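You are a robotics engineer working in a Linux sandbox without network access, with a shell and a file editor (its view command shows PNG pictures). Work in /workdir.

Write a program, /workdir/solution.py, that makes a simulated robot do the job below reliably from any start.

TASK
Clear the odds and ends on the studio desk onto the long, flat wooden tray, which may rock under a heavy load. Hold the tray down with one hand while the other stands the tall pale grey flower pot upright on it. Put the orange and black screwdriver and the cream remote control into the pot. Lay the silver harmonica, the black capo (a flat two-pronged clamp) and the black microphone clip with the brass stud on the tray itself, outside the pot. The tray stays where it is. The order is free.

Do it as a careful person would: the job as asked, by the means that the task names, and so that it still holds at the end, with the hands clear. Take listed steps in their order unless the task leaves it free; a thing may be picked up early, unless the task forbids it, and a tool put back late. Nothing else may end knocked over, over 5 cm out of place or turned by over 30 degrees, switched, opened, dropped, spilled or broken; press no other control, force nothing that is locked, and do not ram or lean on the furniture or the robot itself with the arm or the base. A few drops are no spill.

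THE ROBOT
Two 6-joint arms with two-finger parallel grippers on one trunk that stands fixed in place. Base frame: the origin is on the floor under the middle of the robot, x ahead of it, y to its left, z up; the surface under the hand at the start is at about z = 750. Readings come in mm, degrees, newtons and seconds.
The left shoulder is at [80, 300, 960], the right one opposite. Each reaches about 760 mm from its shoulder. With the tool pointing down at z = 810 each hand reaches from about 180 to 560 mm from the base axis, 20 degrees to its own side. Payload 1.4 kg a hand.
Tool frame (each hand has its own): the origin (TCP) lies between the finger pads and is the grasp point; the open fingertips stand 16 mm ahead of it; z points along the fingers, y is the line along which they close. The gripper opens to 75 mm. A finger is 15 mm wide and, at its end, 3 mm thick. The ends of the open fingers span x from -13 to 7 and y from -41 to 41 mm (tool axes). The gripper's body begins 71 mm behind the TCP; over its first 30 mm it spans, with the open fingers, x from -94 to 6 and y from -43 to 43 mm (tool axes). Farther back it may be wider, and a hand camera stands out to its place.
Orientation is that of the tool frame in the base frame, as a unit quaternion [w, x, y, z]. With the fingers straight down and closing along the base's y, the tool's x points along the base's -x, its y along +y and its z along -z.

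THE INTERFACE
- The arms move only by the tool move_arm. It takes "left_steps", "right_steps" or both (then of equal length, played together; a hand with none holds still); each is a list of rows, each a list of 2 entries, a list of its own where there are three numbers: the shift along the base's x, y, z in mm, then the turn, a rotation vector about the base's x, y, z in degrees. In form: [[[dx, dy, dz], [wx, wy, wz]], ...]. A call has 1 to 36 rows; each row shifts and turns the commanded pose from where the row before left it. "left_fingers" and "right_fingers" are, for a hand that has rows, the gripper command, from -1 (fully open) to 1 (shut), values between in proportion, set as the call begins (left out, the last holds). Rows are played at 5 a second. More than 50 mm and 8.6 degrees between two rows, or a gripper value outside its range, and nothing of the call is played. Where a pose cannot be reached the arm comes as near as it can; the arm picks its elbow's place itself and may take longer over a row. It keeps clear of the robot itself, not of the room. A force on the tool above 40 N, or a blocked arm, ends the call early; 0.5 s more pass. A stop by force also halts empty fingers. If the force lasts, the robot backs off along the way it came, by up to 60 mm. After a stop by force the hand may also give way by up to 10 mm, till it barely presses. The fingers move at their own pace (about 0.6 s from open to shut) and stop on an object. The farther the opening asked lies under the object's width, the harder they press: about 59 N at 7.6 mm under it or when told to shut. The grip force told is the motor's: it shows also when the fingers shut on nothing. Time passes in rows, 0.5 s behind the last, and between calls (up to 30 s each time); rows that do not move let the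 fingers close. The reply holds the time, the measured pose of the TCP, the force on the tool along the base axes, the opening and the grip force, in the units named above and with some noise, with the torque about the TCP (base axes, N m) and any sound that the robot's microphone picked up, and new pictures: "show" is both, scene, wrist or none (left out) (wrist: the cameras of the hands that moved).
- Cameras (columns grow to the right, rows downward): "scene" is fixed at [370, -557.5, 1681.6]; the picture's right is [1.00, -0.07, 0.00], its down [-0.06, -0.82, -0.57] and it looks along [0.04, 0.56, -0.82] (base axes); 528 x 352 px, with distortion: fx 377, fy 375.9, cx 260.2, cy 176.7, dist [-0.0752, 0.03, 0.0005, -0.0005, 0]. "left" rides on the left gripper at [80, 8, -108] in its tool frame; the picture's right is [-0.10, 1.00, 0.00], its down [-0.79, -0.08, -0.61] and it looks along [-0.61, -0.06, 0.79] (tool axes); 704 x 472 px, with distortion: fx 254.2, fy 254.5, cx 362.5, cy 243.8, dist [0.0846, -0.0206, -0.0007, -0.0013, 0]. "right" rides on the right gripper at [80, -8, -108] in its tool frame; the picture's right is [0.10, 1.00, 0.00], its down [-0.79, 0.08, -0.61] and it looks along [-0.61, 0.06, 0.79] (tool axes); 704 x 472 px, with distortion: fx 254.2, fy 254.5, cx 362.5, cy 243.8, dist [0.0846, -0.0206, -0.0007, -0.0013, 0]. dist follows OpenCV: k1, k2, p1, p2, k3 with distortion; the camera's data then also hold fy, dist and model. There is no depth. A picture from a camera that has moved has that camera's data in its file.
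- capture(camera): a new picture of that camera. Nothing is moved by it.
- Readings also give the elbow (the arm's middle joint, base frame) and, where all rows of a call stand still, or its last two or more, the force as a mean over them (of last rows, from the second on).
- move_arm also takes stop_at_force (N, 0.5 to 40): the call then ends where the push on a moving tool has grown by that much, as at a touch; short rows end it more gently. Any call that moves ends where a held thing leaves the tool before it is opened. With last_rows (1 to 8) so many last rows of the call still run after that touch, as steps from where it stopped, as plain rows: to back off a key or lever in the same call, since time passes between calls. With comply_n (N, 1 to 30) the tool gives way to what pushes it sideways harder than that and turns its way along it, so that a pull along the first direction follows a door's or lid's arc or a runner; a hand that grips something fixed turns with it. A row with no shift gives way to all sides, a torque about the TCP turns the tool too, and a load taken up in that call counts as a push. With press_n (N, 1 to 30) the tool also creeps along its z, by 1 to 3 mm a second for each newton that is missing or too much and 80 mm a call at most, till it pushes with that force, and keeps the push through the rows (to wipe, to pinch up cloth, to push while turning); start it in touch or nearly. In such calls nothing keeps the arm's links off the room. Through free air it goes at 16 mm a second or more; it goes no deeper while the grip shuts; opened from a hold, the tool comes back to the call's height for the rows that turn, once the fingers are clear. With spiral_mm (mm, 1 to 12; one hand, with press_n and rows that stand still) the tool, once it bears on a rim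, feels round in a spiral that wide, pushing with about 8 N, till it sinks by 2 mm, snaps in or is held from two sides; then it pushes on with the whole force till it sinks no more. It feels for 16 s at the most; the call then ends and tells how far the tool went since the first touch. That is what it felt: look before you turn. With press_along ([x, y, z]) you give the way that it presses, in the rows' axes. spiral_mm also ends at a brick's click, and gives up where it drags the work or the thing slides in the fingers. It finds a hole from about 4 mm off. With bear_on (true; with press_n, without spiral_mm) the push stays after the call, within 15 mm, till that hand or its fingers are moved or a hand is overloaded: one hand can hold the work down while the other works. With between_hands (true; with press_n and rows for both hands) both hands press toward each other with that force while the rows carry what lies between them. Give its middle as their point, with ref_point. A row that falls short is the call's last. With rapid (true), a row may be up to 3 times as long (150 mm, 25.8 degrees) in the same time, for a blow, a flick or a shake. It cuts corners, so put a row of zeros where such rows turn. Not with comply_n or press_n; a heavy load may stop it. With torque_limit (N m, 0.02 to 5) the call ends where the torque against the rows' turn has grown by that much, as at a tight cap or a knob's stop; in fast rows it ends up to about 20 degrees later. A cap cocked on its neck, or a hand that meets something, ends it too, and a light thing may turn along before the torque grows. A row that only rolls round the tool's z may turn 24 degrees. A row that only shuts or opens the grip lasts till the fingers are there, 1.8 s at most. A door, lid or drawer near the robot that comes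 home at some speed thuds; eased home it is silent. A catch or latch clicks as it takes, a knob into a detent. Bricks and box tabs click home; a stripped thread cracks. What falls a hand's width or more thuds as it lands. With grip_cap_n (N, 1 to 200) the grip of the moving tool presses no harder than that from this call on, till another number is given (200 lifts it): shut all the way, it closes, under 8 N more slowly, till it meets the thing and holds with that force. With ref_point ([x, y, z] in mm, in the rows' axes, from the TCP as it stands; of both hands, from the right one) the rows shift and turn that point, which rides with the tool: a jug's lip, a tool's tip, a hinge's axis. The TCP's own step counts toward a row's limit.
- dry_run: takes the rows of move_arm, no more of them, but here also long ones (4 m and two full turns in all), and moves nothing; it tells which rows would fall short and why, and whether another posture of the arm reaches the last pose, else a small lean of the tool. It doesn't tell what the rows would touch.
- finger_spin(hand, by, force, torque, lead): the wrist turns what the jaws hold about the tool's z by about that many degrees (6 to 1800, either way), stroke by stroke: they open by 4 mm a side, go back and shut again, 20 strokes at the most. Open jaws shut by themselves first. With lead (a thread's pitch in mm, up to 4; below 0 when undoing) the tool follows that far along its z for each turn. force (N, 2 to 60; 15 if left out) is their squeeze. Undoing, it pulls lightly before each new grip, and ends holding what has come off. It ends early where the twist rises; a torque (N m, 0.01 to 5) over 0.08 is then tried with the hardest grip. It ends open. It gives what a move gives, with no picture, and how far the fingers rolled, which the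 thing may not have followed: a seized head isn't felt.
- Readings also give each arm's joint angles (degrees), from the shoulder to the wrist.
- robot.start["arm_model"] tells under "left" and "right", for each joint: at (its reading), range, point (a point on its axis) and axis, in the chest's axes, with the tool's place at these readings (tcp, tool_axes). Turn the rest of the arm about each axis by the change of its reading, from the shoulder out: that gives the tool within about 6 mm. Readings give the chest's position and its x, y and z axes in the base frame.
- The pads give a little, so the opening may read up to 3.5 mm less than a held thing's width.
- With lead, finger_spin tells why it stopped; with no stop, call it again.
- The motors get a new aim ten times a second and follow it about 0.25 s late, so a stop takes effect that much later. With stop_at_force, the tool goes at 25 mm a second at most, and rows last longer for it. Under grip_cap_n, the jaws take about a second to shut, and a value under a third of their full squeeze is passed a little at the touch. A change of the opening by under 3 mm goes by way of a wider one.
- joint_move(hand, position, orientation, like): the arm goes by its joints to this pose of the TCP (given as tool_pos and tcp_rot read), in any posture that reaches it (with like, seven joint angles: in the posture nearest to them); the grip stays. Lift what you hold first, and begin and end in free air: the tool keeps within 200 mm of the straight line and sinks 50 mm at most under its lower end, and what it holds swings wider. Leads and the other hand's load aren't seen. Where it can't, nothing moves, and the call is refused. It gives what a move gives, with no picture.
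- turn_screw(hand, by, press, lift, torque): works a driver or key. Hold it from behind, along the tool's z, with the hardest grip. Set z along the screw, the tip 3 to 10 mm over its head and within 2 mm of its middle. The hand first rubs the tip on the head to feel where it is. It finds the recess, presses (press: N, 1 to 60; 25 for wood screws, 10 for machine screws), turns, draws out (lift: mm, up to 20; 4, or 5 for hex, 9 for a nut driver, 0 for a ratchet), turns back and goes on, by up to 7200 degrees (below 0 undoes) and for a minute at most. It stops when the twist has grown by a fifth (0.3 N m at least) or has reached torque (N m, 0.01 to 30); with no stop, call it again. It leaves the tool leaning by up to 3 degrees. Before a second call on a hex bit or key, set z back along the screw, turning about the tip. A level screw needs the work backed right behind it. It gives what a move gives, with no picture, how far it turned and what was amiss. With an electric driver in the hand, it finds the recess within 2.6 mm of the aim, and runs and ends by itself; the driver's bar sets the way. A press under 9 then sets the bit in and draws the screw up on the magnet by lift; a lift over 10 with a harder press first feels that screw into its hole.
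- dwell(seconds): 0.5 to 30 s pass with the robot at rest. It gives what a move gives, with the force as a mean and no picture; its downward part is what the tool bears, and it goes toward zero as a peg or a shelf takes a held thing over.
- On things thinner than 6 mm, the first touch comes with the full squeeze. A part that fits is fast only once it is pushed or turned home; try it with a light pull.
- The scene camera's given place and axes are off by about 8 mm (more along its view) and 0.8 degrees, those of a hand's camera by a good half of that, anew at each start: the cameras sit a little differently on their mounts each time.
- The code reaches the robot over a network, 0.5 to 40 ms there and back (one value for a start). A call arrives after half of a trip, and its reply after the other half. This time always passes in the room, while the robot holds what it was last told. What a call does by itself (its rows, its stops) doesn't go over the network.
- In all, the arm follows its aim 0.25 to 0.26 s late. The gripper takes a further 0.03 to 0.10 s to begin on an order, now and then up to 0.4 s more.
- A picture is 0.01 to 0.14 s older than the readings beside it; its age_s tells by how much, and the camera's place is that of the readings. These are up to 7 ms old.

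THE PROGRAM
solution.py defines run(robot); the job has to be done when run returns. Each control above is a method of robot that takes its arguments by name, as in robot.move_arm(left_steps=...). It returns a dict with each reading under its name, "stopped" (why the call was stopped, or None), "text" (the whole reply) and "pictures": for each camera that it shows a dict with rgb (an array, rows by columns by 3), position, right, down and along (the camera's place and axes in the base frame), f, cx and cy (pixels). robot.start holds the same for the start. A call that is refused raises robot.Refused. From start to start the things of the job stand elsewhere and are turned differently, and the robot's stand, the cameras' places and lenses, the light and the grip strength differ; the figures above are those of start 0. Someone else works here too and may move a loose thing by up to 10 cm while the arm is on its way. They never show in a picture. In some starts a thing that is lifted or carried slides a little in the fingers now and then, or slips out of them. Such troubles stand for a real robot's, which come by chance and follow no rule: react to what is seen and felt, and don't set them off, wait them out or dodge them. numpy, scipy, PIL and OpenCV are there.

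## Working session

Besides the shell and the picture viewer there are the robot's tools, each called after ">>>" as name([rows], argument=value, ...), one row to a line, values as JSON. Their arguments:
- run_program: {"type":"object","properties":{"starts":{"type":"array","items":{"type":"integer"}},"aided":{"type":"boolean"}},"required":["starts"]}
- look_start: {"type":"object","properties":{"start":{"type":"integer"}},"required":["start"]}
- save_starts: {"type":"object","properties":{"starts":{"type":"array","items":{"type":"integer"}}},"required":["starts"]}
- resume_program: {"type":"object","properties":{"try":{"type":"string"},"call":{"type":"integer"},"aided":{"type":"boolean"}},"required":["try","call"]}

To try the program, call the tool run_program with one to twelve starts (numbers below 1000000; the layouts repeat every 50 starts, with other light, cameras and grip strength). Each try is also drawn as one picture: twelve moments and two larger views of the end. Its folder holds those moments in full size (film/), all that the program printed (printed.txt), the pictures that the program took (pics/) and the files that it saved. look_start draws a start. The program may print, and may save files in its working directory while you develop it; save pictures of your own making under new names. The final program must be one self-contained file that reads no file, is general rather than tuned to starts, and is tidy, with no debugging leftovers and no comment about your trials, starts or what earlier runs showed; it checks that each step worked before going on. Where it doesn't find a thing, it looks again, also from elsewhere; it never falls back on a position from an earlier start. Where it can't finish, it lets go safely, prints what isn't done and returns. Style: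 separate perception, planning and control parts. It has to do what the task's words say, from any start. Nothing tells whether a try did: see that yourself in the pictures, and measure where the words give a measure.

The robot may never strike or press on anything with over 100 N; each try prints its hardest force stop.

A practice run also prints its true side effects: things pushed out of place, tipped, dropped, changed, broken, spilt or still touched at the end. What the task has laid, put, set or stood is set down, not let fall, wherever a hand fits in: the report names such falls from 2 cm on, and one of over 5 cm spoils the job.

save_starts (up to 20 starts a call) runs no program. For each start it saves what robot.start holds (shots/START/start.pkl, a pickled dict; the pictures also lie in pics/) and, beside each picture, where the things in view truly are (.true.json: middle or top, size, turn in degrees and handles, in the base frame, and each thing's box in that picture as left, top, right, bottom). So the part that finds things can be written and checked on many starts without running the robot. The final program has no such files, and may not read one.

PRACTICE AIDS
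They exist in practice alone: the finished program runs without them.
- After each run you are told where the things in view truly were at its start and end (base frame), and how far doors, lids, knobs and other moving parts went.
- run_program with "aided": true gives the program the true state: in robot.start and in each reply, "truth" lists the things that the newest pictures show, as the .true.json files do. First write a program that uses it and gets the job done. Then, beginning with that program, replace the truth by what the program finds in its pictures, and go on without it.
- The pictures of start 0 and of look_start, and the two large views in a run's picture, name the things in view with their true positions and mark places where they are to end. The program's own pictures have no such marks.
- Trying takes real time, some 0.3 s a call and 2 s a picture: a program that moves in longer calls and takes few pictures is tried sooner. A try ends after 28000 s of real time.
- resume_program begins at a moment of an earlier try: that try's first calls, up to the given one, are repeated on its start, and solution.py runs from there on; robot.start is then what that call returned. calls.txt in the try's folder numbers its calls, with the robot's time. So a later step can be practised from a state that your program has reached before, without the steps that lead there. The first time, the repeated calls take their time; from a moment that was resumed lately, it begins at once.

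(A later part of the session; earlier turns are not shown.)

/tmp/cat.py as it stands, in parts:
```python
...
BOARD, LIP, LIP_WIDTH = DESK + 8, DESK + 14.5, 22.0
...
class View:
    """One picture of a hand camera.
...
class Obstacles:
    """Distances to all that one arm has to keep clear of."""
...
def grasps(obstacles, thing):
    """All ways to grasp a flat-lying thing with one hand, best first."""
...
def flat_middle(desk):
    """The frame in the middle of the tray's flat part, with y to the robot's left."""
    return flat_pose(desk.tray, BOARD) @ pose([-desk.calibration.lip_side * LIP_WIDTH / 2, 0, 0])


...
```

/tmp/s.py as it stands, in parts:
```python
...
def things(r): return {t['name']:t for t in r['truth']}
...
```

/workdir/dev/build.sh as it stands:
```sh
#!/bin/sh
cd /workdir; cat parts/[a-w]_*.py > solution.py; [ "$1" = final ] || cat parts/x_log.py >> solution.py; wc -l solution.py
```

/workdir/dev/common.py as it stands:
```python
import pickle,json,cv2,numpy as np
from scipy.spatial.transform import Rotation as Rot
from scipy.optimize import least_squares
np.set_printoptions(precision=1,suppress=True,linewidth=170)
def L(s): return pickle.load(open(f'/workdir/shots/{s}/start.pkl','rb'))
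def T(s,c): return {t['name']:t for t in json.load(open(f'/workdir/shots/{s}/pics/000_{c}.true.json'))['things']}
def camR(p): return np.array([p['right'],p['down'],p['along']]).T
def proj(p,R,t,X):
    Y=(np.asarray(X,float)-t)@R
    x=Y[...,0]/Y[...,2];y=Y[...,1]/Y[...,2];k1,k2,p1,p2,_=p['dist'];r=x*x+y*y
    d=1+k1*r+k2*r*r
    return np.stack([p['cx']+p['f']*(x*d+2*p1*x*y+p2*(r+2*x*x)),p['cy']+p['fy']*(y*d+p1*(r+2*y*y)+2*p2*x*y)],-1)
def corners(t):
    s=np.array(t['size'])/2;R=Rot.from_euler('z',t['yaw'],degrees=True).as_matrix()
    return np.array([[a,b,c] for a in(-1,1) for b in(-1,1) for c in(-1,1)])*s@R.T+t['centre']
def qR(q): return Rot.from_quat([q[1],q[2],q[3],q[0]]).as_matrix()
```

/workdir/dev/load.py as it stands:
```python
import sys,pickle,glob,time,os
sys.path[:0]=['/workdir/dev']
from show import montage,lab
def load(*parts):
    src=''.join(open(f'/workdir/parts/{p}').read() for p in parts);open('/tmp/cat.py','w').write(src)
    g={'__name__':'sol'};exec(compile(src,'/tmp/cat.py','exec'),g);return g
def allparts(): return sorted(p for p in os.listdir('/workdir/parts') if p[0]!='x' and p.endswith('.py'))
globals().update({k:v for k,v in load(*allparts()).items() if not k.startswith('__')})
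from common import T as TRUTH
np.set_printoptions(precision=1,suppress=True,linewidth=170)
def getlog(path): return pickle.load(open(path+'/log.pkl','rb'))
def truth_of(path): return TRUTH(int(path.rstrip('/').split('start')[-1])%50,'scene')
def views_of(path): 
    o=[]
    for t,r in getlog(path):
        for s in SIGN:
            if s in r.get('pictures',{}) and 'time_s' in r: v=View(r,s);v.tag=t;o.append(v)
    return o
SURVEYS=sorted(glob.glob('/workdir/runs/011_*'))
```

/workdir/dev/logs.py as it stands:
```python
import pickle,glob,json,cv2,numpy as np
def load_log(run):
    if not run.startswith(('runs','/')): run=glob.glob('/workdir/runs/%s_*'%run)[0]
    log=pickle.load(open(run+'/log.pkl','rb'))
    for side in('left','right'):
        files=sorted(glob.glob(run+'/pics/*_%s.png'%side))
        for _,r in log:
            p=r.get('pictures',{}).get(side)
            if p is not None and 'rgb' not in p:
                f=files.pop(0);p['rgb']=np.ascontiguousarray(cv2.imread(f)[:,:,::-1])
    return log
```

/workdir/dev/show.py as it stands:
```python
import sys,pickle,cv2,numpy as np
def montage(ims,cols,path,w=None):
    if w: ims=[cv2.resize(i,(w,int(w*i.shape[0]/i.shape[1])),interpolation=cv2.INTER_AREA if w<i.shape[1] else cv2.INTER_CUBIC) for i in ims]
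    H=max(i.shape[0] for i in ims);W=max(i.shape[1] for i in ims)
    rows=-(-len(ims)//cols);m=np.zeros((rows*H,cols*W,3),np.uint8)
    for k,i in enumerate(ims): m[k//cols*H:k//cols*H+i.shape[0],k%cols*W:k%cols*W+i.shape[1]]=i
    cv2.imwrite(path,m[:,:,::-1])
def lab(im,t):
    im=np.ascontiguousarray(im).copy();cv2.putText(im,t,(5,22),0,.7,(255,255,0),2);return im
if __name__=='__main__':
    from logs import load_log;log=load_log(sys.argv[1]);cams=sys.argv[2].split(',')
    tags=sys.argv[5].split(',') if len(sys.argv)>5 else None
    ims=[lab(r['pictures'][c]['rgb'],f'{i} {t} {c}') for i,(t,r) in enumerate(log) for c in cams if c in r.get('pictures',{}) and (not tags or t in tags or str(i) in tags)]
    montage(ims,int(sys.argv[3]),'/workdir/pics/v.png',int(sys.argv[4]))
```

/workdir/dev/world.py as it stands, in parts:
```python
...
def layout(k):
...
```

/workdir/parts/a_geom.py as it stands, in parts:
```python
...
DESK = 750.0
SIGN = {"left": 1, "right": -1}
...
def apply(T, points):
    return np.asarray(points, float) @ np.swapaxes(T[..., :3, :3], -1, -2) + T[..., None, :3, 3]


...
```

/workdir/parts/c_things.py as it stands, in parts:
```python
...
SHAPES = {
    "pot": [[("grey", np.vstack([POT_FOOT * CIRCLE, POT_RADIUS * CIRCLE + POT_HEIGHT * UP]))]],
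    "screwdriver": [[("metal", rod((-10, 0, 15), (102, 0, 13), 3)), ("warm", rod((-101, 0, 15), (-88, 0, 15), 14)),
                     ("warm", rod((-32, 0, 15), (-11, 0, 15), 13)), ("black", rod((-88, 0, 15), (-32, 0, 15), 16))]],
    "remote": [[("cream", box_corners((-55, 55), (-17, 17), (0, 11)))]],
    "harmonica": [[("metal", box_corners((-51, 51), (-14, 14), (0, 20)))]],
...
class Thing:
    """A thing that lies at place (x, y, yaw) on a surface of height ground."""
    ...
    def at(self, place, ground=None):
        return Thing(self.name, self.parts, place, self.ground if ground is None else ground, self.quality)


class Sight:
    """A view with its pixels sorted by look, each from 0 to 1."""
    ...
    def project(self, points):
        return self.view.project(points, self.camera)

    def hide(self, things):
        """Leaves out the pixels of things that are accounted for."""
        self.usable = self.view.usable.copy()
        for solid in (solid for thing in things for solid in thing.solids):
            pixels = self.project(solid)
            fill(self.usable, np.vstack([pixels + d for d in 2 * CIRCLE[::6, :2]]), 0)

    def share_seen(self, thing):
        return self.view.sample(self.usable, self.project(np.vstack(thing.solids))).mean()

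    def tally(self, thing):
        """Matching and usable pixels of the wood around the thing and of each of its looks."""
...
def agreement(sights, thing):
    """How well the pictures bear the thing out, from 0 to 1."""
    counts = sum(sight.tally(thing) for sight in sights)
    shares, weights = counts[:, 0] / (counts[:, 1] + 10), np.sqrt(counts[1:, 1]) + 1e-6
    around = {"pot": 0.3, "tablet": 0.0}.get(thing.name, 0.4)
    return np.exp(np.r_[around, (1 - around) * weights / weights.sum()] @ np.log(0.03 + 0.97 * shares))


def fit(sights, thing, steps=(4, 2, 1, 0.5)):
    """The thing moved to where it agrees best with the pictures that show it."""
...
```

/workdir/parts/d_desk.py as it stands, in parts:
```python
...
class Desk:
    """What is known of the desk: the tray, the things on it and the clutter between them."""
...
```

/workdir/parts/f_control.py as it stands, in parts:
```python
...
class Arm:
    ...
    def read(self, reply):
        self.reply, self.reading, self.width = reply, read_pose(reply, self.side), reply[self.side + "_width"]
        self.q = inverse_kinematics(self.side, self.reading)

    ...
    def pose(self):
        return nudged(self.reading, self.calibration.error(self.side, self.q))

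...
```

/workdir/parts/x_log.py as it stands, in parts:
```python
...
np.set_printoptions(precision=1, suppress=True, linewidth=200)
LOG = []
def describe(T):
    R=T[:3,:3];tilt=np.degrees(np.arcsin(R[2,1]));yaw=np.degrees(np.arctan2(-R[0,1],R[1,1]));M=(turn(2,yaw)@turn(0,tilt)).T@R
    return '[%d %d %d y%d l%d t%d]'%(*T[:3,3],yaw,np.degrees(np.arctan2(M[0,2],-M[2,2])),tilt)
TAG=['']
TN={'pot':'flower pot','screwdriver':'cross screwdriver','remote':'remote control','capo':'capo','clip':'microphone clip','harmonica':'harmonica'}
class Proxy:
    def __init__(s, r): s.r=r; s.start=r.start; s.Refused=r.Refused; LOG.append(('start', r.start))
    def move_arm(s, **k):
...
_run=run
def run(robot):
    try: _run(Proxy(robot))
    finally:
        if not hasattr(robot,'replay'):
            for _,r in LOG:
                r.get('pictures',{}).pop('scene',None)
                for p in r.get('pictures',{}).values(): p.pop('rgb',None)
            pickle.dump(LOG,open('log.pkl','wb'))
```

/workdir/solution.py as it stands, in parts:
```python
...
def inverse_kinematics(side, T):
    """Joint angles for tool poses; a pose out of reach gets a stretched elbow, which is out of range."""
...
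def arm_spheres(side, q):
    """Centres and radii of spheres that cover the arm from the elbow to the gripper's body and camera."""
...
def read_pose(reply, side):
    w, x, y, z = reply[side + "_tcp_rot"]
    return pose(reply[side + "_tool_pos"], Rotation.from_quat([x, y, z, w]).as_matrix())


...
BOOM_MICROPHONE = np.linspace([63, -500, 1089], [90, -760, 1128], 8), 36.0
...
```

```bash
cd /workdir && python - <<'E'
s=open('parts/x_log.py').read()
s=s.replace("LOG = []\n","""LOG = []
import builtins
TEXT=[]
def print(*a):
    line=' '.join(map(str,a));TEXT.append(line)
    if ECHO[0] or line.startswith(('Setback','Not done','All is')): builtins.print(line)
ECHO=[False]
""").replace("def run(robot):\n    try:","def run(robot):\n    ECHO[0]=hasattr(robot,'replay')\n    try:").replace("            pickle.dump(","            open('debug.txt','w').write('\\n'.join(TEXT)+'\\n')\n            pickle.dump(")
open('parts/x_log.py','w').write(s)
E
sed -n '1,200p' runs/014_start1/printed.txt | grep -v "^    [0-9]* \(__init__\|recover\|set_on\|lies\)" | cut -c1-130 | sed -n '7,75p'; grep -h "check pot" runs/014*/printed.txt | cut -c1-80
```

```text
  find tablet [680.5   2.5   0. ] q0.94 v0
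tray [448.4 -60.4   0.1 346.4] -1
plan harmonica left 2.5 w28 o58 skew0 [366 208 769 y-17 l12 t-4] 2.2s
    7 park r t34 [304 -249 901 y10 l6 t0] e [ 4.6  0.9  1.9 -0.1 -1.1  0.1] w 74.9 b [ 0  0  1 -5  0 -1]
    8 approach l t36 [368 206 830 y-17 l11 t-4] e [ 2.6 -1.6  1.2 -0.2  0.1 -0.3] w 57.8 b [ 0 -2  2 -1 -1 -1]
  check harmonica [394.8 198.4 162.7] q0.82 v0 tray [448.3 -60.5   0.1] own [-0.1  0.7  0.9  0.   0.4  0.3]
    9 pick_up l t39 [374 205 780 y-17 l11 t-3] e [-1.1  0.5 -0.4  0.1  0.1  0.1] w 57.8 b [ 0 -2  2 -1 -1 -1]
    10 pick_up l t41 [373 205 770 y-17 l11 t-3] e [-2.2  0.6  8.3  0.2  0.3 -0.1] w 57.7 b [ 0 -2  2 -1 -1 -1]
  touch 1.4
  grip 27.4 of 28
    12 pick_up l t45 [375 213 813 y-17 l11 t-2] e [-1.6  1.1 -0.9  0.2  0.2 -0.1] w 27.4 b [ 1 -2  0 -1 -1 -1]
    13 deliver l t47 [438 129 823 y-2 l12 t-4] e [ 0.  -1.1  1.7 -0.2 -0.1 -0.5] w 27.4 b [ 1  0  0 -1 -1  3]
  touch 2.3
  check harmonica [454.3 130.7 177.8] q0.82 v0 tray [448.2 -60.5   0.1] own [-2.2 -0.3  0.4  0.1  0.1 -0.1]
plan clip left 2.2 w55 o75 skew0 [497 203 766 y-90 l0 t0] 0.7s
    20 approach l t66 [497 201 827 y-90 l0 t0] e [ 0.6 -1.7  1.8 -0.  -0.1 -0.1] w 75.2 b [ 0  0 -3  1  0 -2]
  check clip [497.8 208.5   0. ] q0.84 v0 tray [448.2 -60.5   0.1] own [ 0.2  0.9  0.3 -0.  -0.   0.1]
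    21 pick_up l t68 [499 203 780 y-90 l0 t0] e [ 1.5  0.6  2.5 -0.1 -0.3 -0. ] w 75.2 b [ 0  0 -3  1  0 -2]
    22 pick_up l t70 [500 201 769 y-90 l0 t0] e [ 2.8 -1.7 11.1 -0.2 -0.5 -0.1] w 75.2 b [ 0  0 -3  1  0 -2]
  touch 4.0
  grip 54.4 of 55
    24 pick_up l t74 [496 202 812 y-90 l0 t0] e [ 0.4  0.7 -1.7 -0.1  0.1 -0. ] w 54.4 b [ 0 -3 -3  2  0 -2]
    25 deliver l t77 [459 70 822 y-90 l0 t0] e [ 0.3 -3.4  3.6 -0.4 -0.2 -0.3] w 54.4 b [ 0 -1 -3 -1  2 -2]
  touch 5.3
  check clip [459.9  78.2   0.1] q0.84 v0 tray [448.2 -60.5   0.1] own [-1.2 -0.  -0.6  0.1  0.  -0.1]
plan capo None 0.6s
Setback: no hand can take the capo to its place
    35 park l t97 [311 330 900 y0 l5 t0] e [ 2.   0.1  0.8  0.3 -0.5 -0.2] w 74.9 b [-2 -1 -3  1 -2 -1]
    36 seek r t112 [354 -540 871 y-110 l-13 t18] e [ 0.7 -1.9 -2.3 -0.3 -0.4  0.2] w 74.9 b [ 0 -3  0 -2  2  2]
  find capo [ 459.3 -561.    -0.8] q0.64 v1
plan capo right -0.4 w9 o32 skew0 [438 -531 772 y-79 l42 t24] 22.1s
    37 approach r t139 [439 -533 835 y-80 l42 t24] e [ 1.2 -1.3  2.4 -0.3 -0.5 -0.4] w 50.0 b [ 0 -1  0 -2  2 -1]
  find capo [ 481.6 -513.8  261.4] q0.67 v1
  check capo [ 465.1 -576.1   16.2] q0.64 v1 tray [448.2 -60.6   0.1] own [0. 0. 0. 0. 0. 0.]
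plan capo None 0.6s
Setback: no hand can take the capo to its place
    !! 41 stopped in row 3 (right hand): the arm was blocked; the commanded pose is now the measured one []
Setback: stopped in row 3 (right hand): the arm was blocked; the commanded pose is now the measured one
plan pot right 1.9 w9 o52 skew0 [594 -157 915 y14 l42 t0] 0.3s
    45 hold_tray l t157 [464 19 834 y14 l0 t0] e [ 0.  -1.5  0.2 -0.3  0.5 -0.6] w 0.1 b [-2 -1 12 -7 -2  5]
    46 hold_tray l t159 [461 20 779 y14 l0 t0] e [-2.9 -0.2 -6.4  0.1  0.9 -0.1] w 0.1 b [-2 -1 12 -7 -2  5]
    47 hold_tray l t162 [461 21 778 y15 l0 t0] e [-2.   0.5 11.5 -0.2  0.7  0.3] w 0.1 b [-2 -1 12 -7 -2  5]
  touch 4.7
    !! 49 stopped in row 3 (right hand): the arm was blocked (forearm on something outside); the commanded pose is now the measure
Setback: stopped in row 3 (right hand): the arm was blocked (forearm on something outside); the commanded pose is now the measured
    53 release_tray l t173 [465 17 866 y15 l0 t-1] e [ 3.6 -3.6 28.8 -1.5 -1.2 -0.2] w 0.1 b [-2 -1 12 -7 -2  5]
    54 release_tray l t174 [477 9 870 y15 l1 t-3] e [11.9 -7.8 -5.2 -1.5 -2.4  0. ] w 0.1 b [-2 -1 12 -7 -2  5]
    55 park l t178 [293 334 894 y0 l2 t2] e [-16.7   4.4  -5.7   2.4   3.    0.9] w 0.1 b [-2 -1 12 -7 -2  5]
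    !! 56 stopped in row 3 (right hand): the arm was blocked; the commanded pose is now the measured one []
Setback: stopped in row 3 (right hand): the arm was blocked; the commanded pose is now the measured one
    !! 60 stopped in row 3 (right hand): the arm was blocked; the commanded pose is now the measured one []
Setback: stopped in row 3 (right hand): the arm was blocked; the commanded pose is now the measured one
Setback: the pot is not on the tray
    67 seek r t197 [411 -358 924 y-65 l7 t-7] e [ 4.9 -1.7  4.  -0.1 -1.1  0.1] w 74.7 b [ 1  0 -7  8  2  2]
  find remote [ 372.6 -351.9   80.4] q0.92 v0
Setback: the pot is not on the tray
    71 seek r t204 [405 -356 922 y-65 l7 t-8] e [-1.  -0.2  2.7 -0.3  0.3  0.1] w 74.7 b [ 1  3 -2  9  2  2]
  find remote [ 372.6 -351.9   79.7] q0.92 v0
Setback: the pot is not on the tray
Setback: the pot is not on the tray
    78 park r t216 [299 -252 900 y9 l4 t0] e [-0.8 -2.9  0.5  0.2  0.8 -0.4] w 74.7 b [10 -1  2  3  2  2]
    79 seek l t219 [571 105 899 y80 l-10 t-17] e [-0.6  0.5 -1.9 -0.5  0.5 -0.1] w 75.2 b [ 0 -1 12 -9  0  6]
  find screwdriver [577.9  41.2 270.5] q0.75 v0
Setback: the pot is not on the tray
    83 seek l t227 [599 102 878 y76 l-11 t-15] e [ 1.2 -0.7  1.4 -0.3 -0.1 -0.2] w 75.2 b [  0   1   9 -10   0   6]
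  find screwdriver [578.6  40.5 270.2] q0.79 v0
Setback: the pot is not on the tray
    87 park l t236 [305 330 885 y0 l4 t2] e [ -4.6  -0.2 -14.2   2.1   0.4   0.8] w 75.2 b [  0   1   9 -10   0   6]
Not done: capo, pot, remote, screwdriver
  check pot [ 626.5 -168.5    0. ] q0.85 v0 tray [447.   -9.9  -0.1] own [0. 0. 
  check pot [ 463.1 -114.9    0. ] q0.60 v0 tray [447.   -9.8  -0.1] own [-0.4 -
  check pot [ 675. -125.    0.] q0.81 v0 tray [506.   40.2   0. ] own [0. 0. 0. 
  check pot [528.2 -86.3   0. ] q0.64 v0 tray [505.9  40.2   0. ] own [ 0.9 -0.1
  check pot [ 575.  -167.5    0. ] q0.83 v0 tray [399.7  -9.9   0. ] own [0. 0. 
  check pot [ 419.4 -128.7    0. ] q0.90 v0 tray [399.7  -9.9   0. ] own [ 0.1 -
```

```bash
cd /workdir && ls runs/014_start1/film; cat dev/tseq.py dev/world.py; python - <<'E'
import sys;sys.path.insert(0,'dev')
from show import *
import glob
fs=sorted(glob.glob('runs/014_start1/film/*'))
ims=[lab(cv2.imread(f)[:,:,::-1],f.split('/')[-1]) for f in fs[5:9]]
montage(ims,2,'pics/v.png',640)
E
```

```text
00_0s.png
01_12s.png
02_47s.png
03_59s.png
04_72s.png
05_82s.png
06_112s.png
07_147s.png
08_166s.png
09_188s.png
10_222s.png
11_236s.png
from world import *
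def sim(k,order,spot,verbose=True):
    D=layout(k);out=[];tot=[]
    for n in order:
        t0=time.time();p=plan_transfer(D,n,spot,n in INTO_POT)
        if p is None: out.append(n+' NONE');tot.append(-9);continue
        g=p;ob=Obstacles(D,g.side,without=[n]);way,sc=delivery(ob,g,spot,n in INTO_POT);P=way[-1]@g.in_hand
        r=route(ob,shifted(g.pose,LIFT*UP),way[0],g.width,g.load)
        extra=''
        if n in INTO_POT: extra=' fall %d'%(apply(way[-1],g.load)[:,2].min()-767);del D.things[n]
        else: D.things[n]=D.things[n].at([P[0,3],P[1,3],np.degrees(np.arctan2(P[1,0],P[0,0]))],BOARD)
        if n=='pot': h=holding_pose(Obstacles(D,OTHER[g.side]),spot);extra=' hold '+('NONE' if h is None else describe(h))
        out.append('%s %s %.1f/%.1f w%d %s > %s route %s%s %.1fs'%(n,g.side[0],g.score,sc,g.width,describe(g.pose),describe(way[-1]),None if r is None else len(r),extra,time.time()-t0));tot.append(g.score)
    if verbose: print(k,'\n   '.join(out))
    return tot
if __name__=='__main__':
    for k in sys.argv[3:]: sim(int(k),[{'p':'pot','c':'capo','l':'clip','h':'harmonica','r':'remote','s':'screwdriver'}[c] for c in sys.argv[1]],float(sys.argv[2]))
# layouts built from the saved truth, for trying the planner without the robot
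from load import *
import copy
NAMES={'pot':'flower pot','screwdriver':'cross screwdriver','remote':'remote control','capo':'capo','clip':'microphone clip','harmonica':'harmonica'}
def base():
    if not os.path.exists('/tmp/base.pkl'):
        D=Desk(views_of(SURVEYS[0]));pickle.dump((D.wood_seen,D.other_seen),open('/tmp/base.pkl','wb'))
    return pickle.load(open('/tmp/base.pkl','rb'))
W,O=base()
class Cal:
    def joints(s,side,T): return inverse_kinematics(side,T)
def layout(k):
    t={}
    for c in('left','right','scene'): t.update(TRUTH(k,c))
    o=np.array(t['capo']['centre'][:2])-[574,-48];D=Desk.__new__(Desk);C=D.calibration=Cal();tr=t['keyboard tray']
    C.tray=np.r_[tr['centre'][:2],(tr['yaw']+180)%180-90];C.scene=np.r_[C.tray,348+o[0]];C.lip_side=-1 if tr['yaw']<0 else 1
    sh=(int(round((o[0]+2)/2)),int(round((o[1]-50)/2)));D.wood_seen=np.roll(W,sh,(1,2));D.other_seen=np.roll(O,sh,(1,2))
    D.things={'tablet':Thing('tablet',SHAPES['tablet'][0],[680+o[0],42+o[1],0],DESK)}
    for n,tn in NAMES.items():
        c=np.array(t[tn]['centre'][:2],float);yaw=t[tn]['yaw']+{'remote':90,'capo':90,'clip':90}.get(n,0);v=0
        if n=='clip':
            if t[tn]['tilt']: v=1
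            else: c+=turn(2,yaw)[:2,1]*9
        D.things[n]=Thing(n,SHAPES[n][v],np.r_[c,0 if n=='pot' else yaw],DESK)
    return D
def describe(T):
    R=T[:3,:3];tilt=np.degrees(np.arcsin(R[2,1]));yaw=np.degrees(np.arctan2(-R[0,1],R[1,1]));M=(turn(2,yaw)@turn(0,tilt)).T@R
    return '[%d %d %d y%d l%d t%d]'%(*T[:3,3],yaw,np.degrees(np.arctan2(M[0,2],-M[2,2])),tilt)
```

View /workdir/pics/v.png

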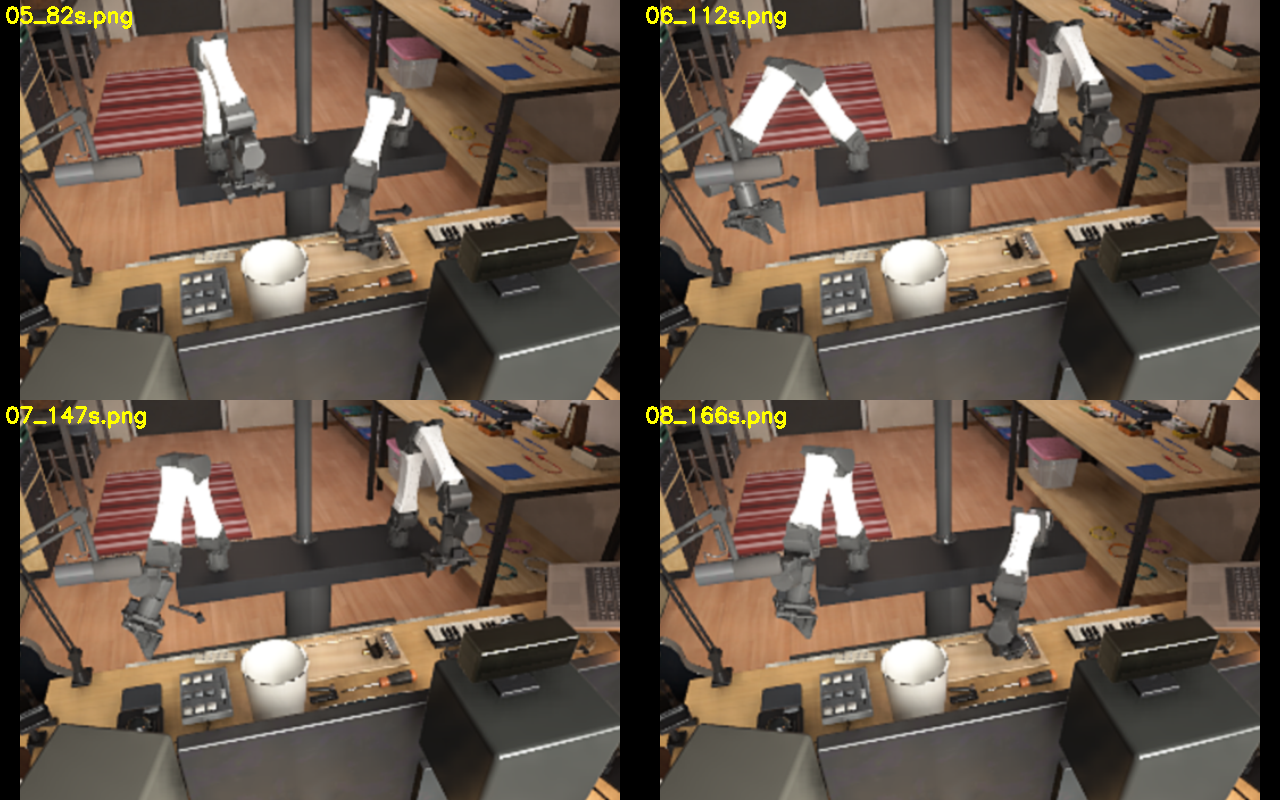

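```bash
cd /workdir && cat > dev/t1.py <<'E'
import sys;sys.path.insert(0,'dev')
from logs import *
g={};exec(open('solution.py').read().split('# ---- development')[0],g);globals().update(g)
np.set_printoptions(precision=0,suppress=True,linewidth=200)
log=load_log('runs/014_start1')
mic=BOOM_MICROPHONE[0]+[346.4,2.5,0]
for i in (36,37,38,40,41,44,49,52,56,60,63):
    r=log[i][1];T=read_pose(r,'right');q=inverse_kinematics('right',T);c,rad=arm_spheres('right',q)
    d=np.linalg.norm(c[:,None]-mic,axis=-1)-rad[:,None]-36;k=np.unravel_index(d.argmin(),d.shape)
    print(i,r['stopped'] and r['stopped'][:60],T[:3,3],q,np.array(r['right_joint angles']),'gap',d.min().round(),k[0],k[1],c[k[0]],r['right_ft_force'])
E
python dev/t1.py; python - <<'E'
import sys;sys.path.insert(0,'/workdir/dev')
from show import *
ims=[cv2.imread('/workdir/runs/014_start1/film/'+f)[:,:,::-1] for f in ('07_147s.png','08_166s.png')]
print(ims[0].shape)
montage([i[40:330,:290] for i in ims],2,'/workdir/pics/v.png',640)
E
```

```text
(400, 640, 3)Traceback (most recent call last):
  File "/workdir/dev/t1.py", line 5, in <module>
    log=load_log('runs/014_start1')
  File "/workdir/dev/logs.py", line 4, in load_log
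    log=pickle.load(open(run+'/log.pkl','rb'))
                    ~~~~^^^^^^^^^^^^^^^^^^^^^
FileNotFoundError: [Errno 2] No such file or directory: 'runs/014_start1/log.pkl'
```

View /workdir/pics/v.png

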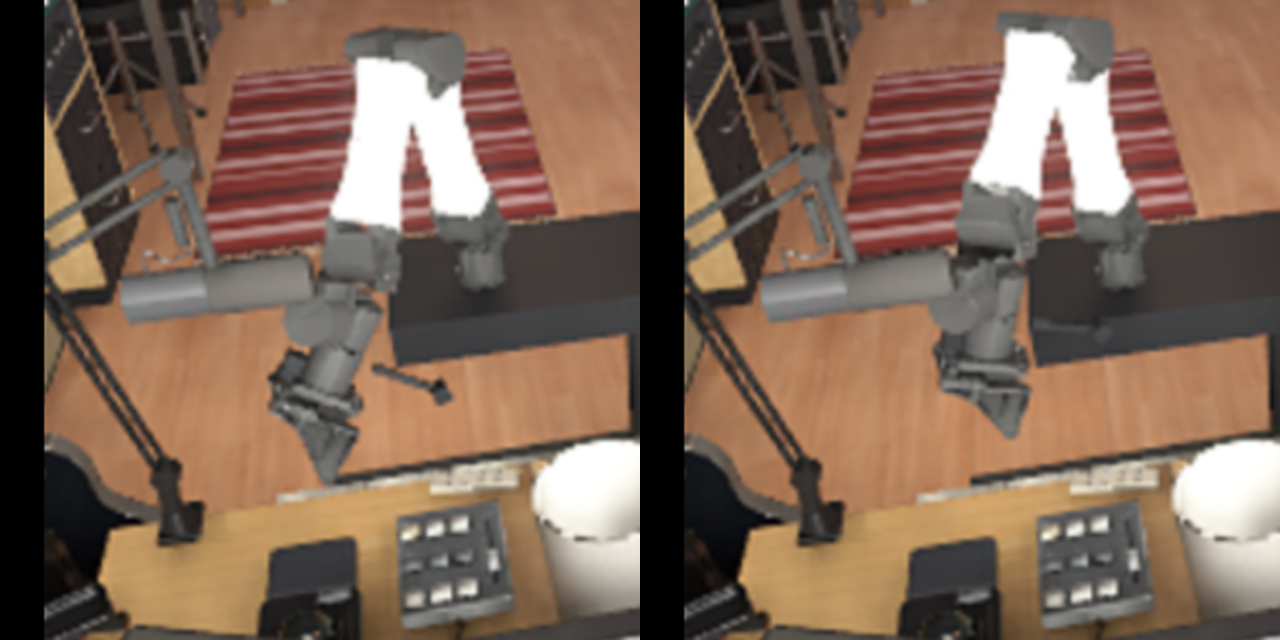

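```bash
cd /workdir && tail -12 runs/014_start1/solution.py; ls -la runs/014_start1 runs/014_start3 | head -30; tail -3 runs/014_start1/calls.txt; grep -n "^    4[0-9] \|^    3[6-9] \|^    5[0-9] \|!!" runs/014_start1/printed.txt | cut -c1-120
```

```text
def plan_transfer(desk,name,*a,**k):
    t0=time.time();g=_plan(desk,name,*a,**k)
    print('plan',name,g and '%s %.1f w%d o%d skew%d %s'%(g.side,g.score,g.width,g.opening,g.skew,describe(g.pose)),'%.1fs'%(time.time()-t0));return g
_run=run
def run(robot):
    try: _run(Proxy(robot))
    finally:
        if not hasattr(robot,'replay'):
            for _,r in LOG:
                r.get('pictures',{}).pop('scene',None)
                for p in r.get('pictures',{}).values(): p.pop('rgb',None)
            pickle.dump(LOG,open('log.pkl','wb'))
runs/014_start1:
total 1732
drwxr-xr-x  4 agent agent    4096 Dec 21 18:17 .
drwxr-xr-x 21 agent agent    4096 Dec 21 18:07 ..
-rw-r--r--  1 agent agent    1692 Jan  1  1970 calls.txt
drwxr-xr-x  2 agent agent    4096 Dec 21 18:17 film
-rw-r--r--  1 agent agent 1658443 Jan  1  1970 film.png
drwxr-xr-x  2 agent agent    4096 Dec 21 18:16 pics
-rw-r--r--  1 agent agent   10171 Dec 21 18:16 printed.txt
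-rw-r--r--  1 agent agent   79343 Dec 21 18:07 solution.py

runs/014_start3:
total 1928
drwxr-xr-x  4 agent agent    4096 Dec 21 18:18 .
drwxr-xr-x 21 agent agent    4096 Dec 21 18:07 ..
-rw-r--r--  1 agent agent    1773 Jan  1  1970 calls.txt
drwxr-xr-x  2 agent agent    4096 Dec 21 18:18 film
-rw-r--r--  1 agent agent 1859360 Jan  1  1970 film.png
drwxr-xr-x  2 agent agent    4096 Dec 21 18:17 pics
-rw-r--r--  1 agent agent   10864 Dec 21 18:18 printed.txt
-rw-r--r--  1 agent agent   79343 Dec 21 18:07 solution.py
85 230.6 s move_arm
86 232.3 s move_arm
87 236.0 s move_arm
53:    36 seek r t112 [354 -540 871 y-110 l-13 t18] e [ 0.7 -1.9 -2.3 -0.3 -0.4  0.2] w 74.9 b [ 0 -3  0 -2  2  2]
56:    37 approach r t139 [439 -533 835 y-80 l42 t24] e [ 1.2 -1.3  2.4 -0.3 -0.5 -0.4] w 50.0 b [ 0 -1  0 -2  2 -1]
61:    38 recover r t143 [439 -533 835 y-80 l42 t24] e [ 0.2  0.1  0.1 -0.   0.  -0. ] w 50.0 b [ 0 -1  0 -2  2 -1]
62:    40 recover r t147 [399 -511 845 y-82 l35 t15] e [-40.4  21.4 -49.2   4.9   9.6  -0.2] w 63.9 b [ 0 -1  0 -2  2 -1
63:    !! 41 stopped in row 3 (right hand): the arm was blocked; the commanded pose is now the measured one []
65:    42 recover r t149 [392 -492 849 y-83 l28 t17] e [ 3.  -1.3  1.2 -0.3 -0.8  0.1] w 75.3 b [ 0 -1  0 -2  2 -1]
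66:    44 recover r t153 [343 -464 860 y-85 l20 t6] e [-49.6  27.7 -48.2   6.4  11.8   0.1] w 75.3 b [ 0 -1  0 -2  2 -1]
68:    45 hold_tray l t157 [464 19 834 y14 l0 t0] e [ 0.  -1.5  0.2 -0.3  0.5 -0.6] w 0.1 b [-2 -1 12 -7 -2  5]
69:    46 hold_tray l t159 [461 20 779 y14 l0 t0] e [-2.9 -0.2 -6.4  0.1  0.9 -0.1] w 0.1 b [-2 -1 12 -7 -2  5]
70:    47 hold_tray l t162 [461 21 778 y15 l0 t0] e [-2.   0.5 11.5 -0.2  0.7  0.3] w 0.1 b [-2 -1 12 -7 -2  5]
72:    !! 49 stopped in row 3 (right hand): the arm was blocked (forearm on something outside); the commanded pose is no
74:    50 recover r t166 [340 -459 858 y-81 l20 t4] e [ 2.3 -1.1  0.3 -0.3 -0.5 -0. ] w 52.0 b [ 0 -1  0 -2  2 -1]
75:    52 recover r t170 [292 -433 889 y-80 l12 t-5] e [-48.4  26.2 -29.    6.   11.5   0.3] w 65.9 b [ 0 -1  0 -2  2 -1
76:    53 release_tray l t173 [465 17 866 y15 l0 t-1] e [ 3.6 -3.6 28.8 -1.5 -1.2 -0.2] w 0.1 b [-2 -1 12 -7 -2  5]
77:    54 release_tray l t174 [477 9 870 y15 l1 t-3] e [11.9 -7.8 -5.2 -1.5 -2.4  0. ] w 0.1 b [-2 -1 12 -7 -2  5]
78:    55 park l t178 [293 334 894 y0 l2 t2] e [-16.7   4.4  -5.7   2.4   3.    0.9] w 0.1 b [-2 -1 12 -7 -2  5]
79:    !! 56 stopped in row 3 (right hand): the arm was blocked; the commanded pose is now the measured one []
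81:    57 recover r t180 [294 -427 888 y-84 l12 t-5] e [ 2.2 -1.2 -0.3 -0.3 -0.5  0.1] w 74.7 b [ 0 -1  0 -2  2 -1]
82:    59 recover r t184 [285 -422 946 y-84 l11 t-7] e [-9.3  4.8 -2.7  0.9  1.7  0.2] w 74.7 b [  0  -1 -12  -8   2   0
83:    !! 60 stopped in row 3 (right hand): the arm was blocked; the commanded pose is now the measured one []
```

```bash
cd /workdir && sed -i "s/hasattr(robot,'replay')/(getattr(robot,'replay',None) is True)/" parts/x_log.py && dev/build.sh && cat dev/load.py && cat > dev/t2.py <<'E'
from world import *
seen={}
for k in range(50):
    D=layout(k);o=tuple((D.things['capo'].place[:2]-[574,-48]).round().astype(int));seen.setdefault(o,[]).append(k)
for o in sorted(seen): print(o,seen[o])
for k in range(50):
    D=layout(k);o=D.things['capo'].place[:2]-[574,-48]
    print(k,o.astype(int),*['%s %d %d %d|'%(n[:3],*(D.things[n].place-[*o,0])) for n in('pot','screwdriver','remote','harmonica','clip')],(D.tray-[*o,0]).round() if k in(23,39) else '')
E
cd dev && python t2.py | sed 's/np.int64//g; s/pot 620 -170 0|//; s/scr 580 100 -90|//; s/har 385 269 -90|//; s/cli 500 261 0|//'
```

```text
1509 solution.py
import sys,pickle,glob,time,os
sys.path[:0]=['/workdir/dev']
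from show import montage,lab
def load(*parts):
    src=''.join(open(f'/workdir/parts/{p}').read() for p in parts);open('/tmp/cat.py','w').write(src)
    g={'__name__':'sol'};exec(compile(src,'/tmp/cat.py','exec'),g);return g
def allparts(): return sorted(p for p in os.listdir('/workdir/parts') if p[0]!='x' and p.endswith('.py'))
globals().update({k:v for k,v in load(*allparts()).items() if not k.startswith('__')})
from common import T as TRUTH
np.set_printoptions(precision=1,suppress=True,linewidth=170)
def getlog(path): return pickle.load(open(path+'/log.pkl','rb'))
def truth_of(path): return TRUTH(int(path.rstrip('/').split('start')[-1])%50,'scene')
def views_of(path): 
    o=[]
    for t,r in getlog(path):
        for s in SIGN:
            if s in r.get('pictures',{}) and 'time_s' in r: v=View(r,s);v.tag=t;o.append(v)
    return o
SURVEYS=sorted(glob.glob('/workdir/runs/011_*'))
((-50), (-50)) [25]
((-50), (0)) [0, 9, 17, 18, 19, 34, 35, 47]
((-50), (50)) [2, 41, 45]
((0), (-50)) [1, 6, 7, 8, 13, 14, 16, 27, 32, 42, 46]
((0), (0)) [3, 5, 10, 15, 24, 26, 28, 30, 33, 37, 38, 40]
((0), (50)) [20, 22, 23, 31, 44]
((50), (-50)) [36]
((50), (0)) [11, 12, 21, 29, 48, 49]
((50), (50)) [4, 39, 43]
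0 [-50   0]   rem 401 -301 87|  cli 578 260 -6| 
1 [  0 -50]   rem 374 -300 260| har 389 252 162|  
2 [-50  50]   rem 378 -427 -81| har 404 261 -174| cli 517 258 269| 
3 [0 0]  scr 587 115 87| rem 387 -307 93|   
4 [50 50]   rem 400 -305 94| har 398 243 178|  
5 [0 0]   rem 378 -395 96|   
6 [  0 -50]  scr 577 106 -87| rem 386 -301 254|   
7 [  0 -50] pot 619 -183 0|  rem 372 -330 259|  cli 597 265 -42| 
8 [  0 -50]   rem 379 -341 243|  cli 613 255 233| 
9 [-50   0]  scr 578 144 89| rem 385 -315 90|   
10 [0 0]   rem 385 -315 90| har 367 341 -93|  
11 [50  0]  scr 574 106 -88| rem 398 -345 -84|   
12 [50  0]   rem 384 -413 115|  cli 526 262 269| 
13 [  0 -50]  scr 574 148 -88| rem 373 -378 91| har 402 254 161|  
14 [  0 -50]   rem 380 -316 117|   
15 [0 0]   rem 384 -356 -87|  cli 512 247 189| 
16 [  0 -50]   rem 382 -349 63|  cli 518 273 0| 
17 [-50   0]   rem 385 -377 68|  cli 441 248 172| 
18 [-50   0]   rem 385 -315 90| har 427 262 16| cli 590 250 -84| 
19 [-50   0]   rem 376 -368 269|  cli 535 241 184| 
20 [ 0 50] pot 631 -173 0|  rem 380 -364 243|  cli 480 262 7| 
21 [50  0]   rem 385 -315 90|  cli 449 250 91| 
22 [ 0 50]  scr 581 148 -89| rem 402 -318 269|  cli 451 264 -12| 
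23 [ 0 50]   rem 370 -310 -89| har 393 265 13|  [443. -12.   2.]
24 [0 0]   rem 385 -315 90|  cli 605 252 -89| 
25 [-50 -50]   rem 384 -326 75|  cli 457 245 189| 
26 [0 0] pot 614 -174 0|  rem 385 -315 90| har 403 269 -171|  
27 [  0 -50]  scr 571 112 -84| rem 386 -355 255| har 404 276 -1|  
28 [0 0]   rem 385 -315 90| har 362 348 90| cli 427 265 1| 
29 [50  0]   rem 385 -315 90|  cli 601 265 35| 
30 [0 0]   rem 382 -299 -85|   
31 [ 0 50]   rem 378 -350 79|  cli 446 264 -5| 
32 [  0 -50]   rem 376 -306 -79| har 401 256 -13| cli 558 254 152| 
33 [0 0]  scr 571 118 97| rem 384 -342 -83|  cli 487 260 264| 
34 [-50   0]  scr 583 127 93| rem 381 -305 -78| har 404 251 10|  
35 [-50   0]  scr 577 132 -84| rem 389 -375 253|   
36 [ 50 -50]   rem 385 -315 90|  cli 598 260 259| 
37 [0 0]  scr 575 130 93| rem 385 -315 90| har 390 263 -173|  
38 [0 0] pot 631 -171 0|  rem 385 -356 93|  cli 511 248 165| 
39 [50 50]  scr 578 165 94| rem 377 -360 -69|  cli 470 242 -3| [424. -34.   5.]
40 [0 0]   rem 376 -317 81|  cli 568 261 -82| 
41 [-50  50]   rem 381 -347 269|  cli 590 271 -6| 
42 [  0 -50]  scr 572 113 -100| rem 382 -340 92|  cli 563 276 -8| 
43 [50 50]   rem 378 -391 76|  cli 570 242 177| 
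44 [ 0 50]   rem 391 -362 77| har 408 263 3| cli 622 243 155| 
45 [-50  50]   rem 389 -304 94| har 403 268 -176| cli 564 254 104| 
46 [  0 -50]   rem 373 -361 -82| har 388 254 -2|  
47 [-50   0]   rem 385 -315 90|  cli 587 256 236| 
48 [50  0]   rem 403 -404 89|  cli 629 231 -23| 
49 [50  0]  scr 569 132 -90| rem 389 -330 254|  cli 483 265 15| 
```

```bash
cd /workdir/dev && cat > t3.py <<'E'
from world import *
def best(D):
    o=[]
    for side in SIGN:
        g=next(grasps(Obstacles(D,side),D.things['capo']),None)
        o.append('  -  ' if g is None else '%4.1f%s'%(g.score,{43:'W',16:'b',9:'l'}[g.width]))
    return '/'.join(o)
print('start    inplace   nopot    '+'   '.join('%8d'%s for s in(-150,-110,40,70,100,130)))
for k in(25,0,2,1,5,20,36,11,4):
    D=layout(k);o=[best(D)];pot=D.things.pop('pot');o.append(best(D))
    for s in(-150,-110,40,70,100,130):
        D.things['pot']=pot.at([*apply(flat_middle(D),[[0,s,0]])[0,:2],0],BOARD);o.append(best(D))
    print('%2d'%k,(D.things['capo'].place[:2]-[574,-48]).astype(int),' | '.join(o),flush=True)
E
python t3.py
```

```text
start    inplace   nopot        -150       -110         40         70        100        130
25 [-50 -50]  1.2W/ 1.2l |  1.2W/ 1.8W |  1.2W/ 1.5W |   -  / 1.5W |   -  / 1.3b |   -  / 1.5W | -0.0l/ 1.6W |  0.5l/ 1.8W
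 0 [-50   0]  1.3W/ 1.2l |  1.3W/ 1.8W |  1.3W/ 1.4W |  0.2W/ 1.1b |   -  / 1.3b |  0.2l/ 1.4W |  1.2W/ 1.6W |  1.3W/ 1.8W
 2 [-50  50]  1.3W/ 1.2l |  1.6W/ 1.6W |  1.3W/ 1.4W |  0.6W/ 1.1b | -0.3l/ 1.2b |  1.1W/ 1.4W |  1.5W/ 1.6W |  1.6W/ 1.6W
 1 [  0 -50]  0.2l/ 1.2l |  0.2l/ 1.7W |  0.2l/ 1.4W |   -  /  -   |   -  / 1.1l |   -  / 1.5W |   -  / 1.7W |   -  / 1.7W
 5 [0 0]  0.8l/ 1.2l |  0.8l/ 1.4W |  0.7W/ 0.2b |   -  /  -   |   -  / 1.1l |   -  / 1.3W |  0.0l/ 1.4W |  0.6l/ 1.4W
20 [ 0 50]  1.2W/ 1.0l |  1.2W/ 1.3W |  1.2W/  -   |   -  /  -   |   -  / 1.1l | -0.1l/ 1.3W |  0.5l/ 1.3W |  0.9l/ 1.3W
36 [ 50 -50] -0.8l/ 0.9l | -0.8l/ 1.0l | -0.8l/  -   |   -  /  -   |   -  / 1.0l |   -  / 1.0l |   -  / 1.0l |   -  / 1.0l
11 [50  0]  0.4l/ 0.7l |  0.4l/ 0.9l | -0.2l/  -   |   -  /  -   |   -  / 0.8l |   -  / 0.9l |   -  / 0.9l |   -  / 0.9l
 4 [50 50]  0.8l/ 0.2l |  0.8l/ 0.8l |  0.2l/  -   |   -  /  -   |   -  / 0.7l |   -  / 0.8l | -0.6l/ 0.8l |  0.4l/ 0.8l
```

```bash
cd /workdir/dev && python tseq.py hlc -110 1 36 && python tseq.py chl -110 1 36 39 4; grep -n "find capo\|find pot" ../runs/014_start1/printed.txt | head -3
```

```text
1 harmonica l 2.5/0.0 w28 [384 204 770 y-18 l6 t-8] > [456 130 778 y-2 l6 t-8] route 3 1.2s
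   clip l 2.2/0.0 w55 [500 198 767 y90 l12 t0] > [457 58 775 y75 l12 t0] route 3 0.7s
   capo r 1.2/0.0 w9 [555 -111 770 y79 l6 t-16] > [454 -33 778 y79 l6 t-15] route 2 0.8s
36 harmonica l 2.8/0.0 w28 [435 223 766 y-90 l0 t0] > [506 130 774 y0 l0 t0] route 3 1.7s
   clip l 1.6/0.0 w52 [641 216 776 y-111 l-6 t16] > [503 76 784 y-101 l-6 t16] route 3 0.9s
   capo r 0.9/0.0 w9 [604 -112 772 y79 l12 t-20] > [491 -34 780 y79 l11 t-20] route 2 0.7s
1 capo r 1.2/0.0 w9 [555 -111 770 y79 l6 t-16] > [430 76 778 y79 l6 t-15] route 2 0.8s
   harmonica l 2.5/0.0 w28 [384 204 770 y-18 l6 t-8] > [456 10 778 y-2 l6 t-8] route 2 1.1s
   clip l 2.2/0.0 w55 [500 198 767 y90 l12 t0] > [437 -53 775 y14 l12 t0] route 3 1.0s
36 capo r 0.9/0.0 w9 [604 -112 772 y79 l12 t-20] > [479 85 780 y79 l11 t-20] route 2 1.0s
   harmonica l 2.8/0.0 w28 [435 223 766 y-90 l0 t0] > [514 33 774 y-135 l0 t0] route 3 1.7s
   clip l 1.3/0.0 w52 [639 217 779 y-91 l6 t20] > [514 -43 787 y-101 l6 t19] route 3 1.2s
39 capo l 0.8/0.0 w9 [602 -18 772 y79 l-6 t-24] > [415 153 780 y79 l-6 t-24] route 2 0.6s
   harmonica l 2.8/0.0 w28 [435 324 767 y-90 l12 t0] > [446 69 775 y-90 l12 t0] route 3 1.6s
   clip NONE
4 capo l 0.8/0.0 w9 [604 -8 771 y79 l-12 t-24] > [479 189 779 y79 l-12 t-24] route 2 0.5s
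   harmonica l 2.0/0.0 w28 [412 295 773 y-1 l12 t-12] > [475 132 781 y-1 l12 t-12] route 3 1.2s
   clip l 2.2/0.0 w55 [550 304 765 y-90 l-6 t0] > [507 64 773 y-120 l-5 t0] route 3 0.8s
7:  find pot [ 612. -224.    0.] q0.71 v0
11:  find capo [ 479.5 -514.6  264.8] q0.64 v1
54:  find capo [ 459.3 -561.    -0.8] q0.64 v1
```

```bash
cd /workdir/dev && cat > rebuild.py <<'E'
from load import *
import json
def rebuild(run):
    k=int(run.split('start')[-1]);start=pickle.load(open('/workdir/shots/%d/start.pkl'%k,'rb'));start['pictures'].pop('scene',None)
    mounts={s:View(start,s).given_mount for s in SIGN};log=[('start',start)];last=dict(start)
    for f in sorted(glob.glob(run+'/pics/*.png'))[3:9]:
        s=f[:-4].split('_')[-1];j=json.load(open(f[:-3]+'json'));j['rgb']=np.ascontiguousarray(cv2.imread(f)[:,:,::-1])
        T=pose(j['position'],Rotation.from_matrix(np.array([j['right'],j['down'],j['along']]).T).as_matrix())@np.linalg.inv(mounts[s])
        x,y,z,w=Rotation.from_matrix(T[:3,:3]).as_quat();last=dict(last);last.update({s+'_tool_pos':T[:3,3],s+'_tcp_rot':[w,x,y,z],'pictures':{s:j}});log.append(('survey',last))
    pickle.dump(log,open(run+'/log.pkl','wb'))
for r in glob.glob('/workdir/runs/01[34]_*'): rebuild(r)
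E
python rebuild.py; cat > t4.py <<'E'
from load import *
V=views_of('/workdir/runs/014_start1');D=Desk(V);tr=truth_of('/workdir/runs/014_start1')
for n,t in D.things.items(): print(n,t.place,round(t.quality,2))
S=[Sight(v,D.tray) for v in V];del D.things['capo']
for s in S: s.hide(D.things.values())
t=fit(S,Thing('capo',SHAPES['capo'][0],[572,-100,0],DESK));print(t.place,t.quality)
ims=[]
for s in S:
    print(s.share_seen(t).round(2),agreement([s],t).round(2),s.tally(t).round().tolist())
    c=s.project(t.pose[None,:3,3])[0].astype(int);im=s.view.lens['rgb'].copy()
    if 0<c[0]<704 and 0<c[1]<472:
        im=cv2.copyMakeBorder(im,60,60,60,60,0)[c[1]:c[1]+120,c[0]:c[0]+120];ims.append(im)
        m=np.dstack([s.looks['wood'],s.looks['black'],1-s.usable]);ims.append((cv2.copyMakeBorder(m,60,60,60,60,0)[c[1]:c[1]+120,c[0]:c[0]+120]*255).astype(np.uint8))
montage(ims,6,'/workdir/pics/v.png',210)
E
python t4.py
```

```text
pot [ 612.5 -224.     0. ] 0.71
screwdriver [573.6  48.  269.8] 0.67
remote [ 373.8 -351.9   81. ] 0.82
harmonica [386.7 201.6 162.7] 0.79
capo [ 480.1 -514.2  262.4] 0.64
clip [497.5 209.   -2. ] 0.79
tablet [681.   3.   0.] 0.94
[567.  -99.5   3.2] 0.5963585284675207
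0.86 0.73 [[326.0, 583.0], [1061.0, 1263.0], [134.0, 134.0]]
0.47 0.64 [[121.0, 177.0], [138.0, 247.0], [56.0, 57.0]]
0.0 0.03 [[0.0, 0.0], [0.0, 0.0], [0.0, 0.0]]
0.99 0.75 [[336.0, 491.0], [586.0, 748.0], [71.0, 72.0]]
0.93 0.74 [[358.0, 596.0], [962.0, 1183.0], [124.0, 124.0]]
0.85 0.4 [[61.0, 472.0], [561.0, 756.0], [38.0, 38.0]]
1.0 0.61 [[299.0, 823.0], [1284.0, 1548.0], [59.0, 59.0]]
1.0 0.63 [[252.0, 635.0], [1002.0, 1202.0], [58.0, 59.0]]
```

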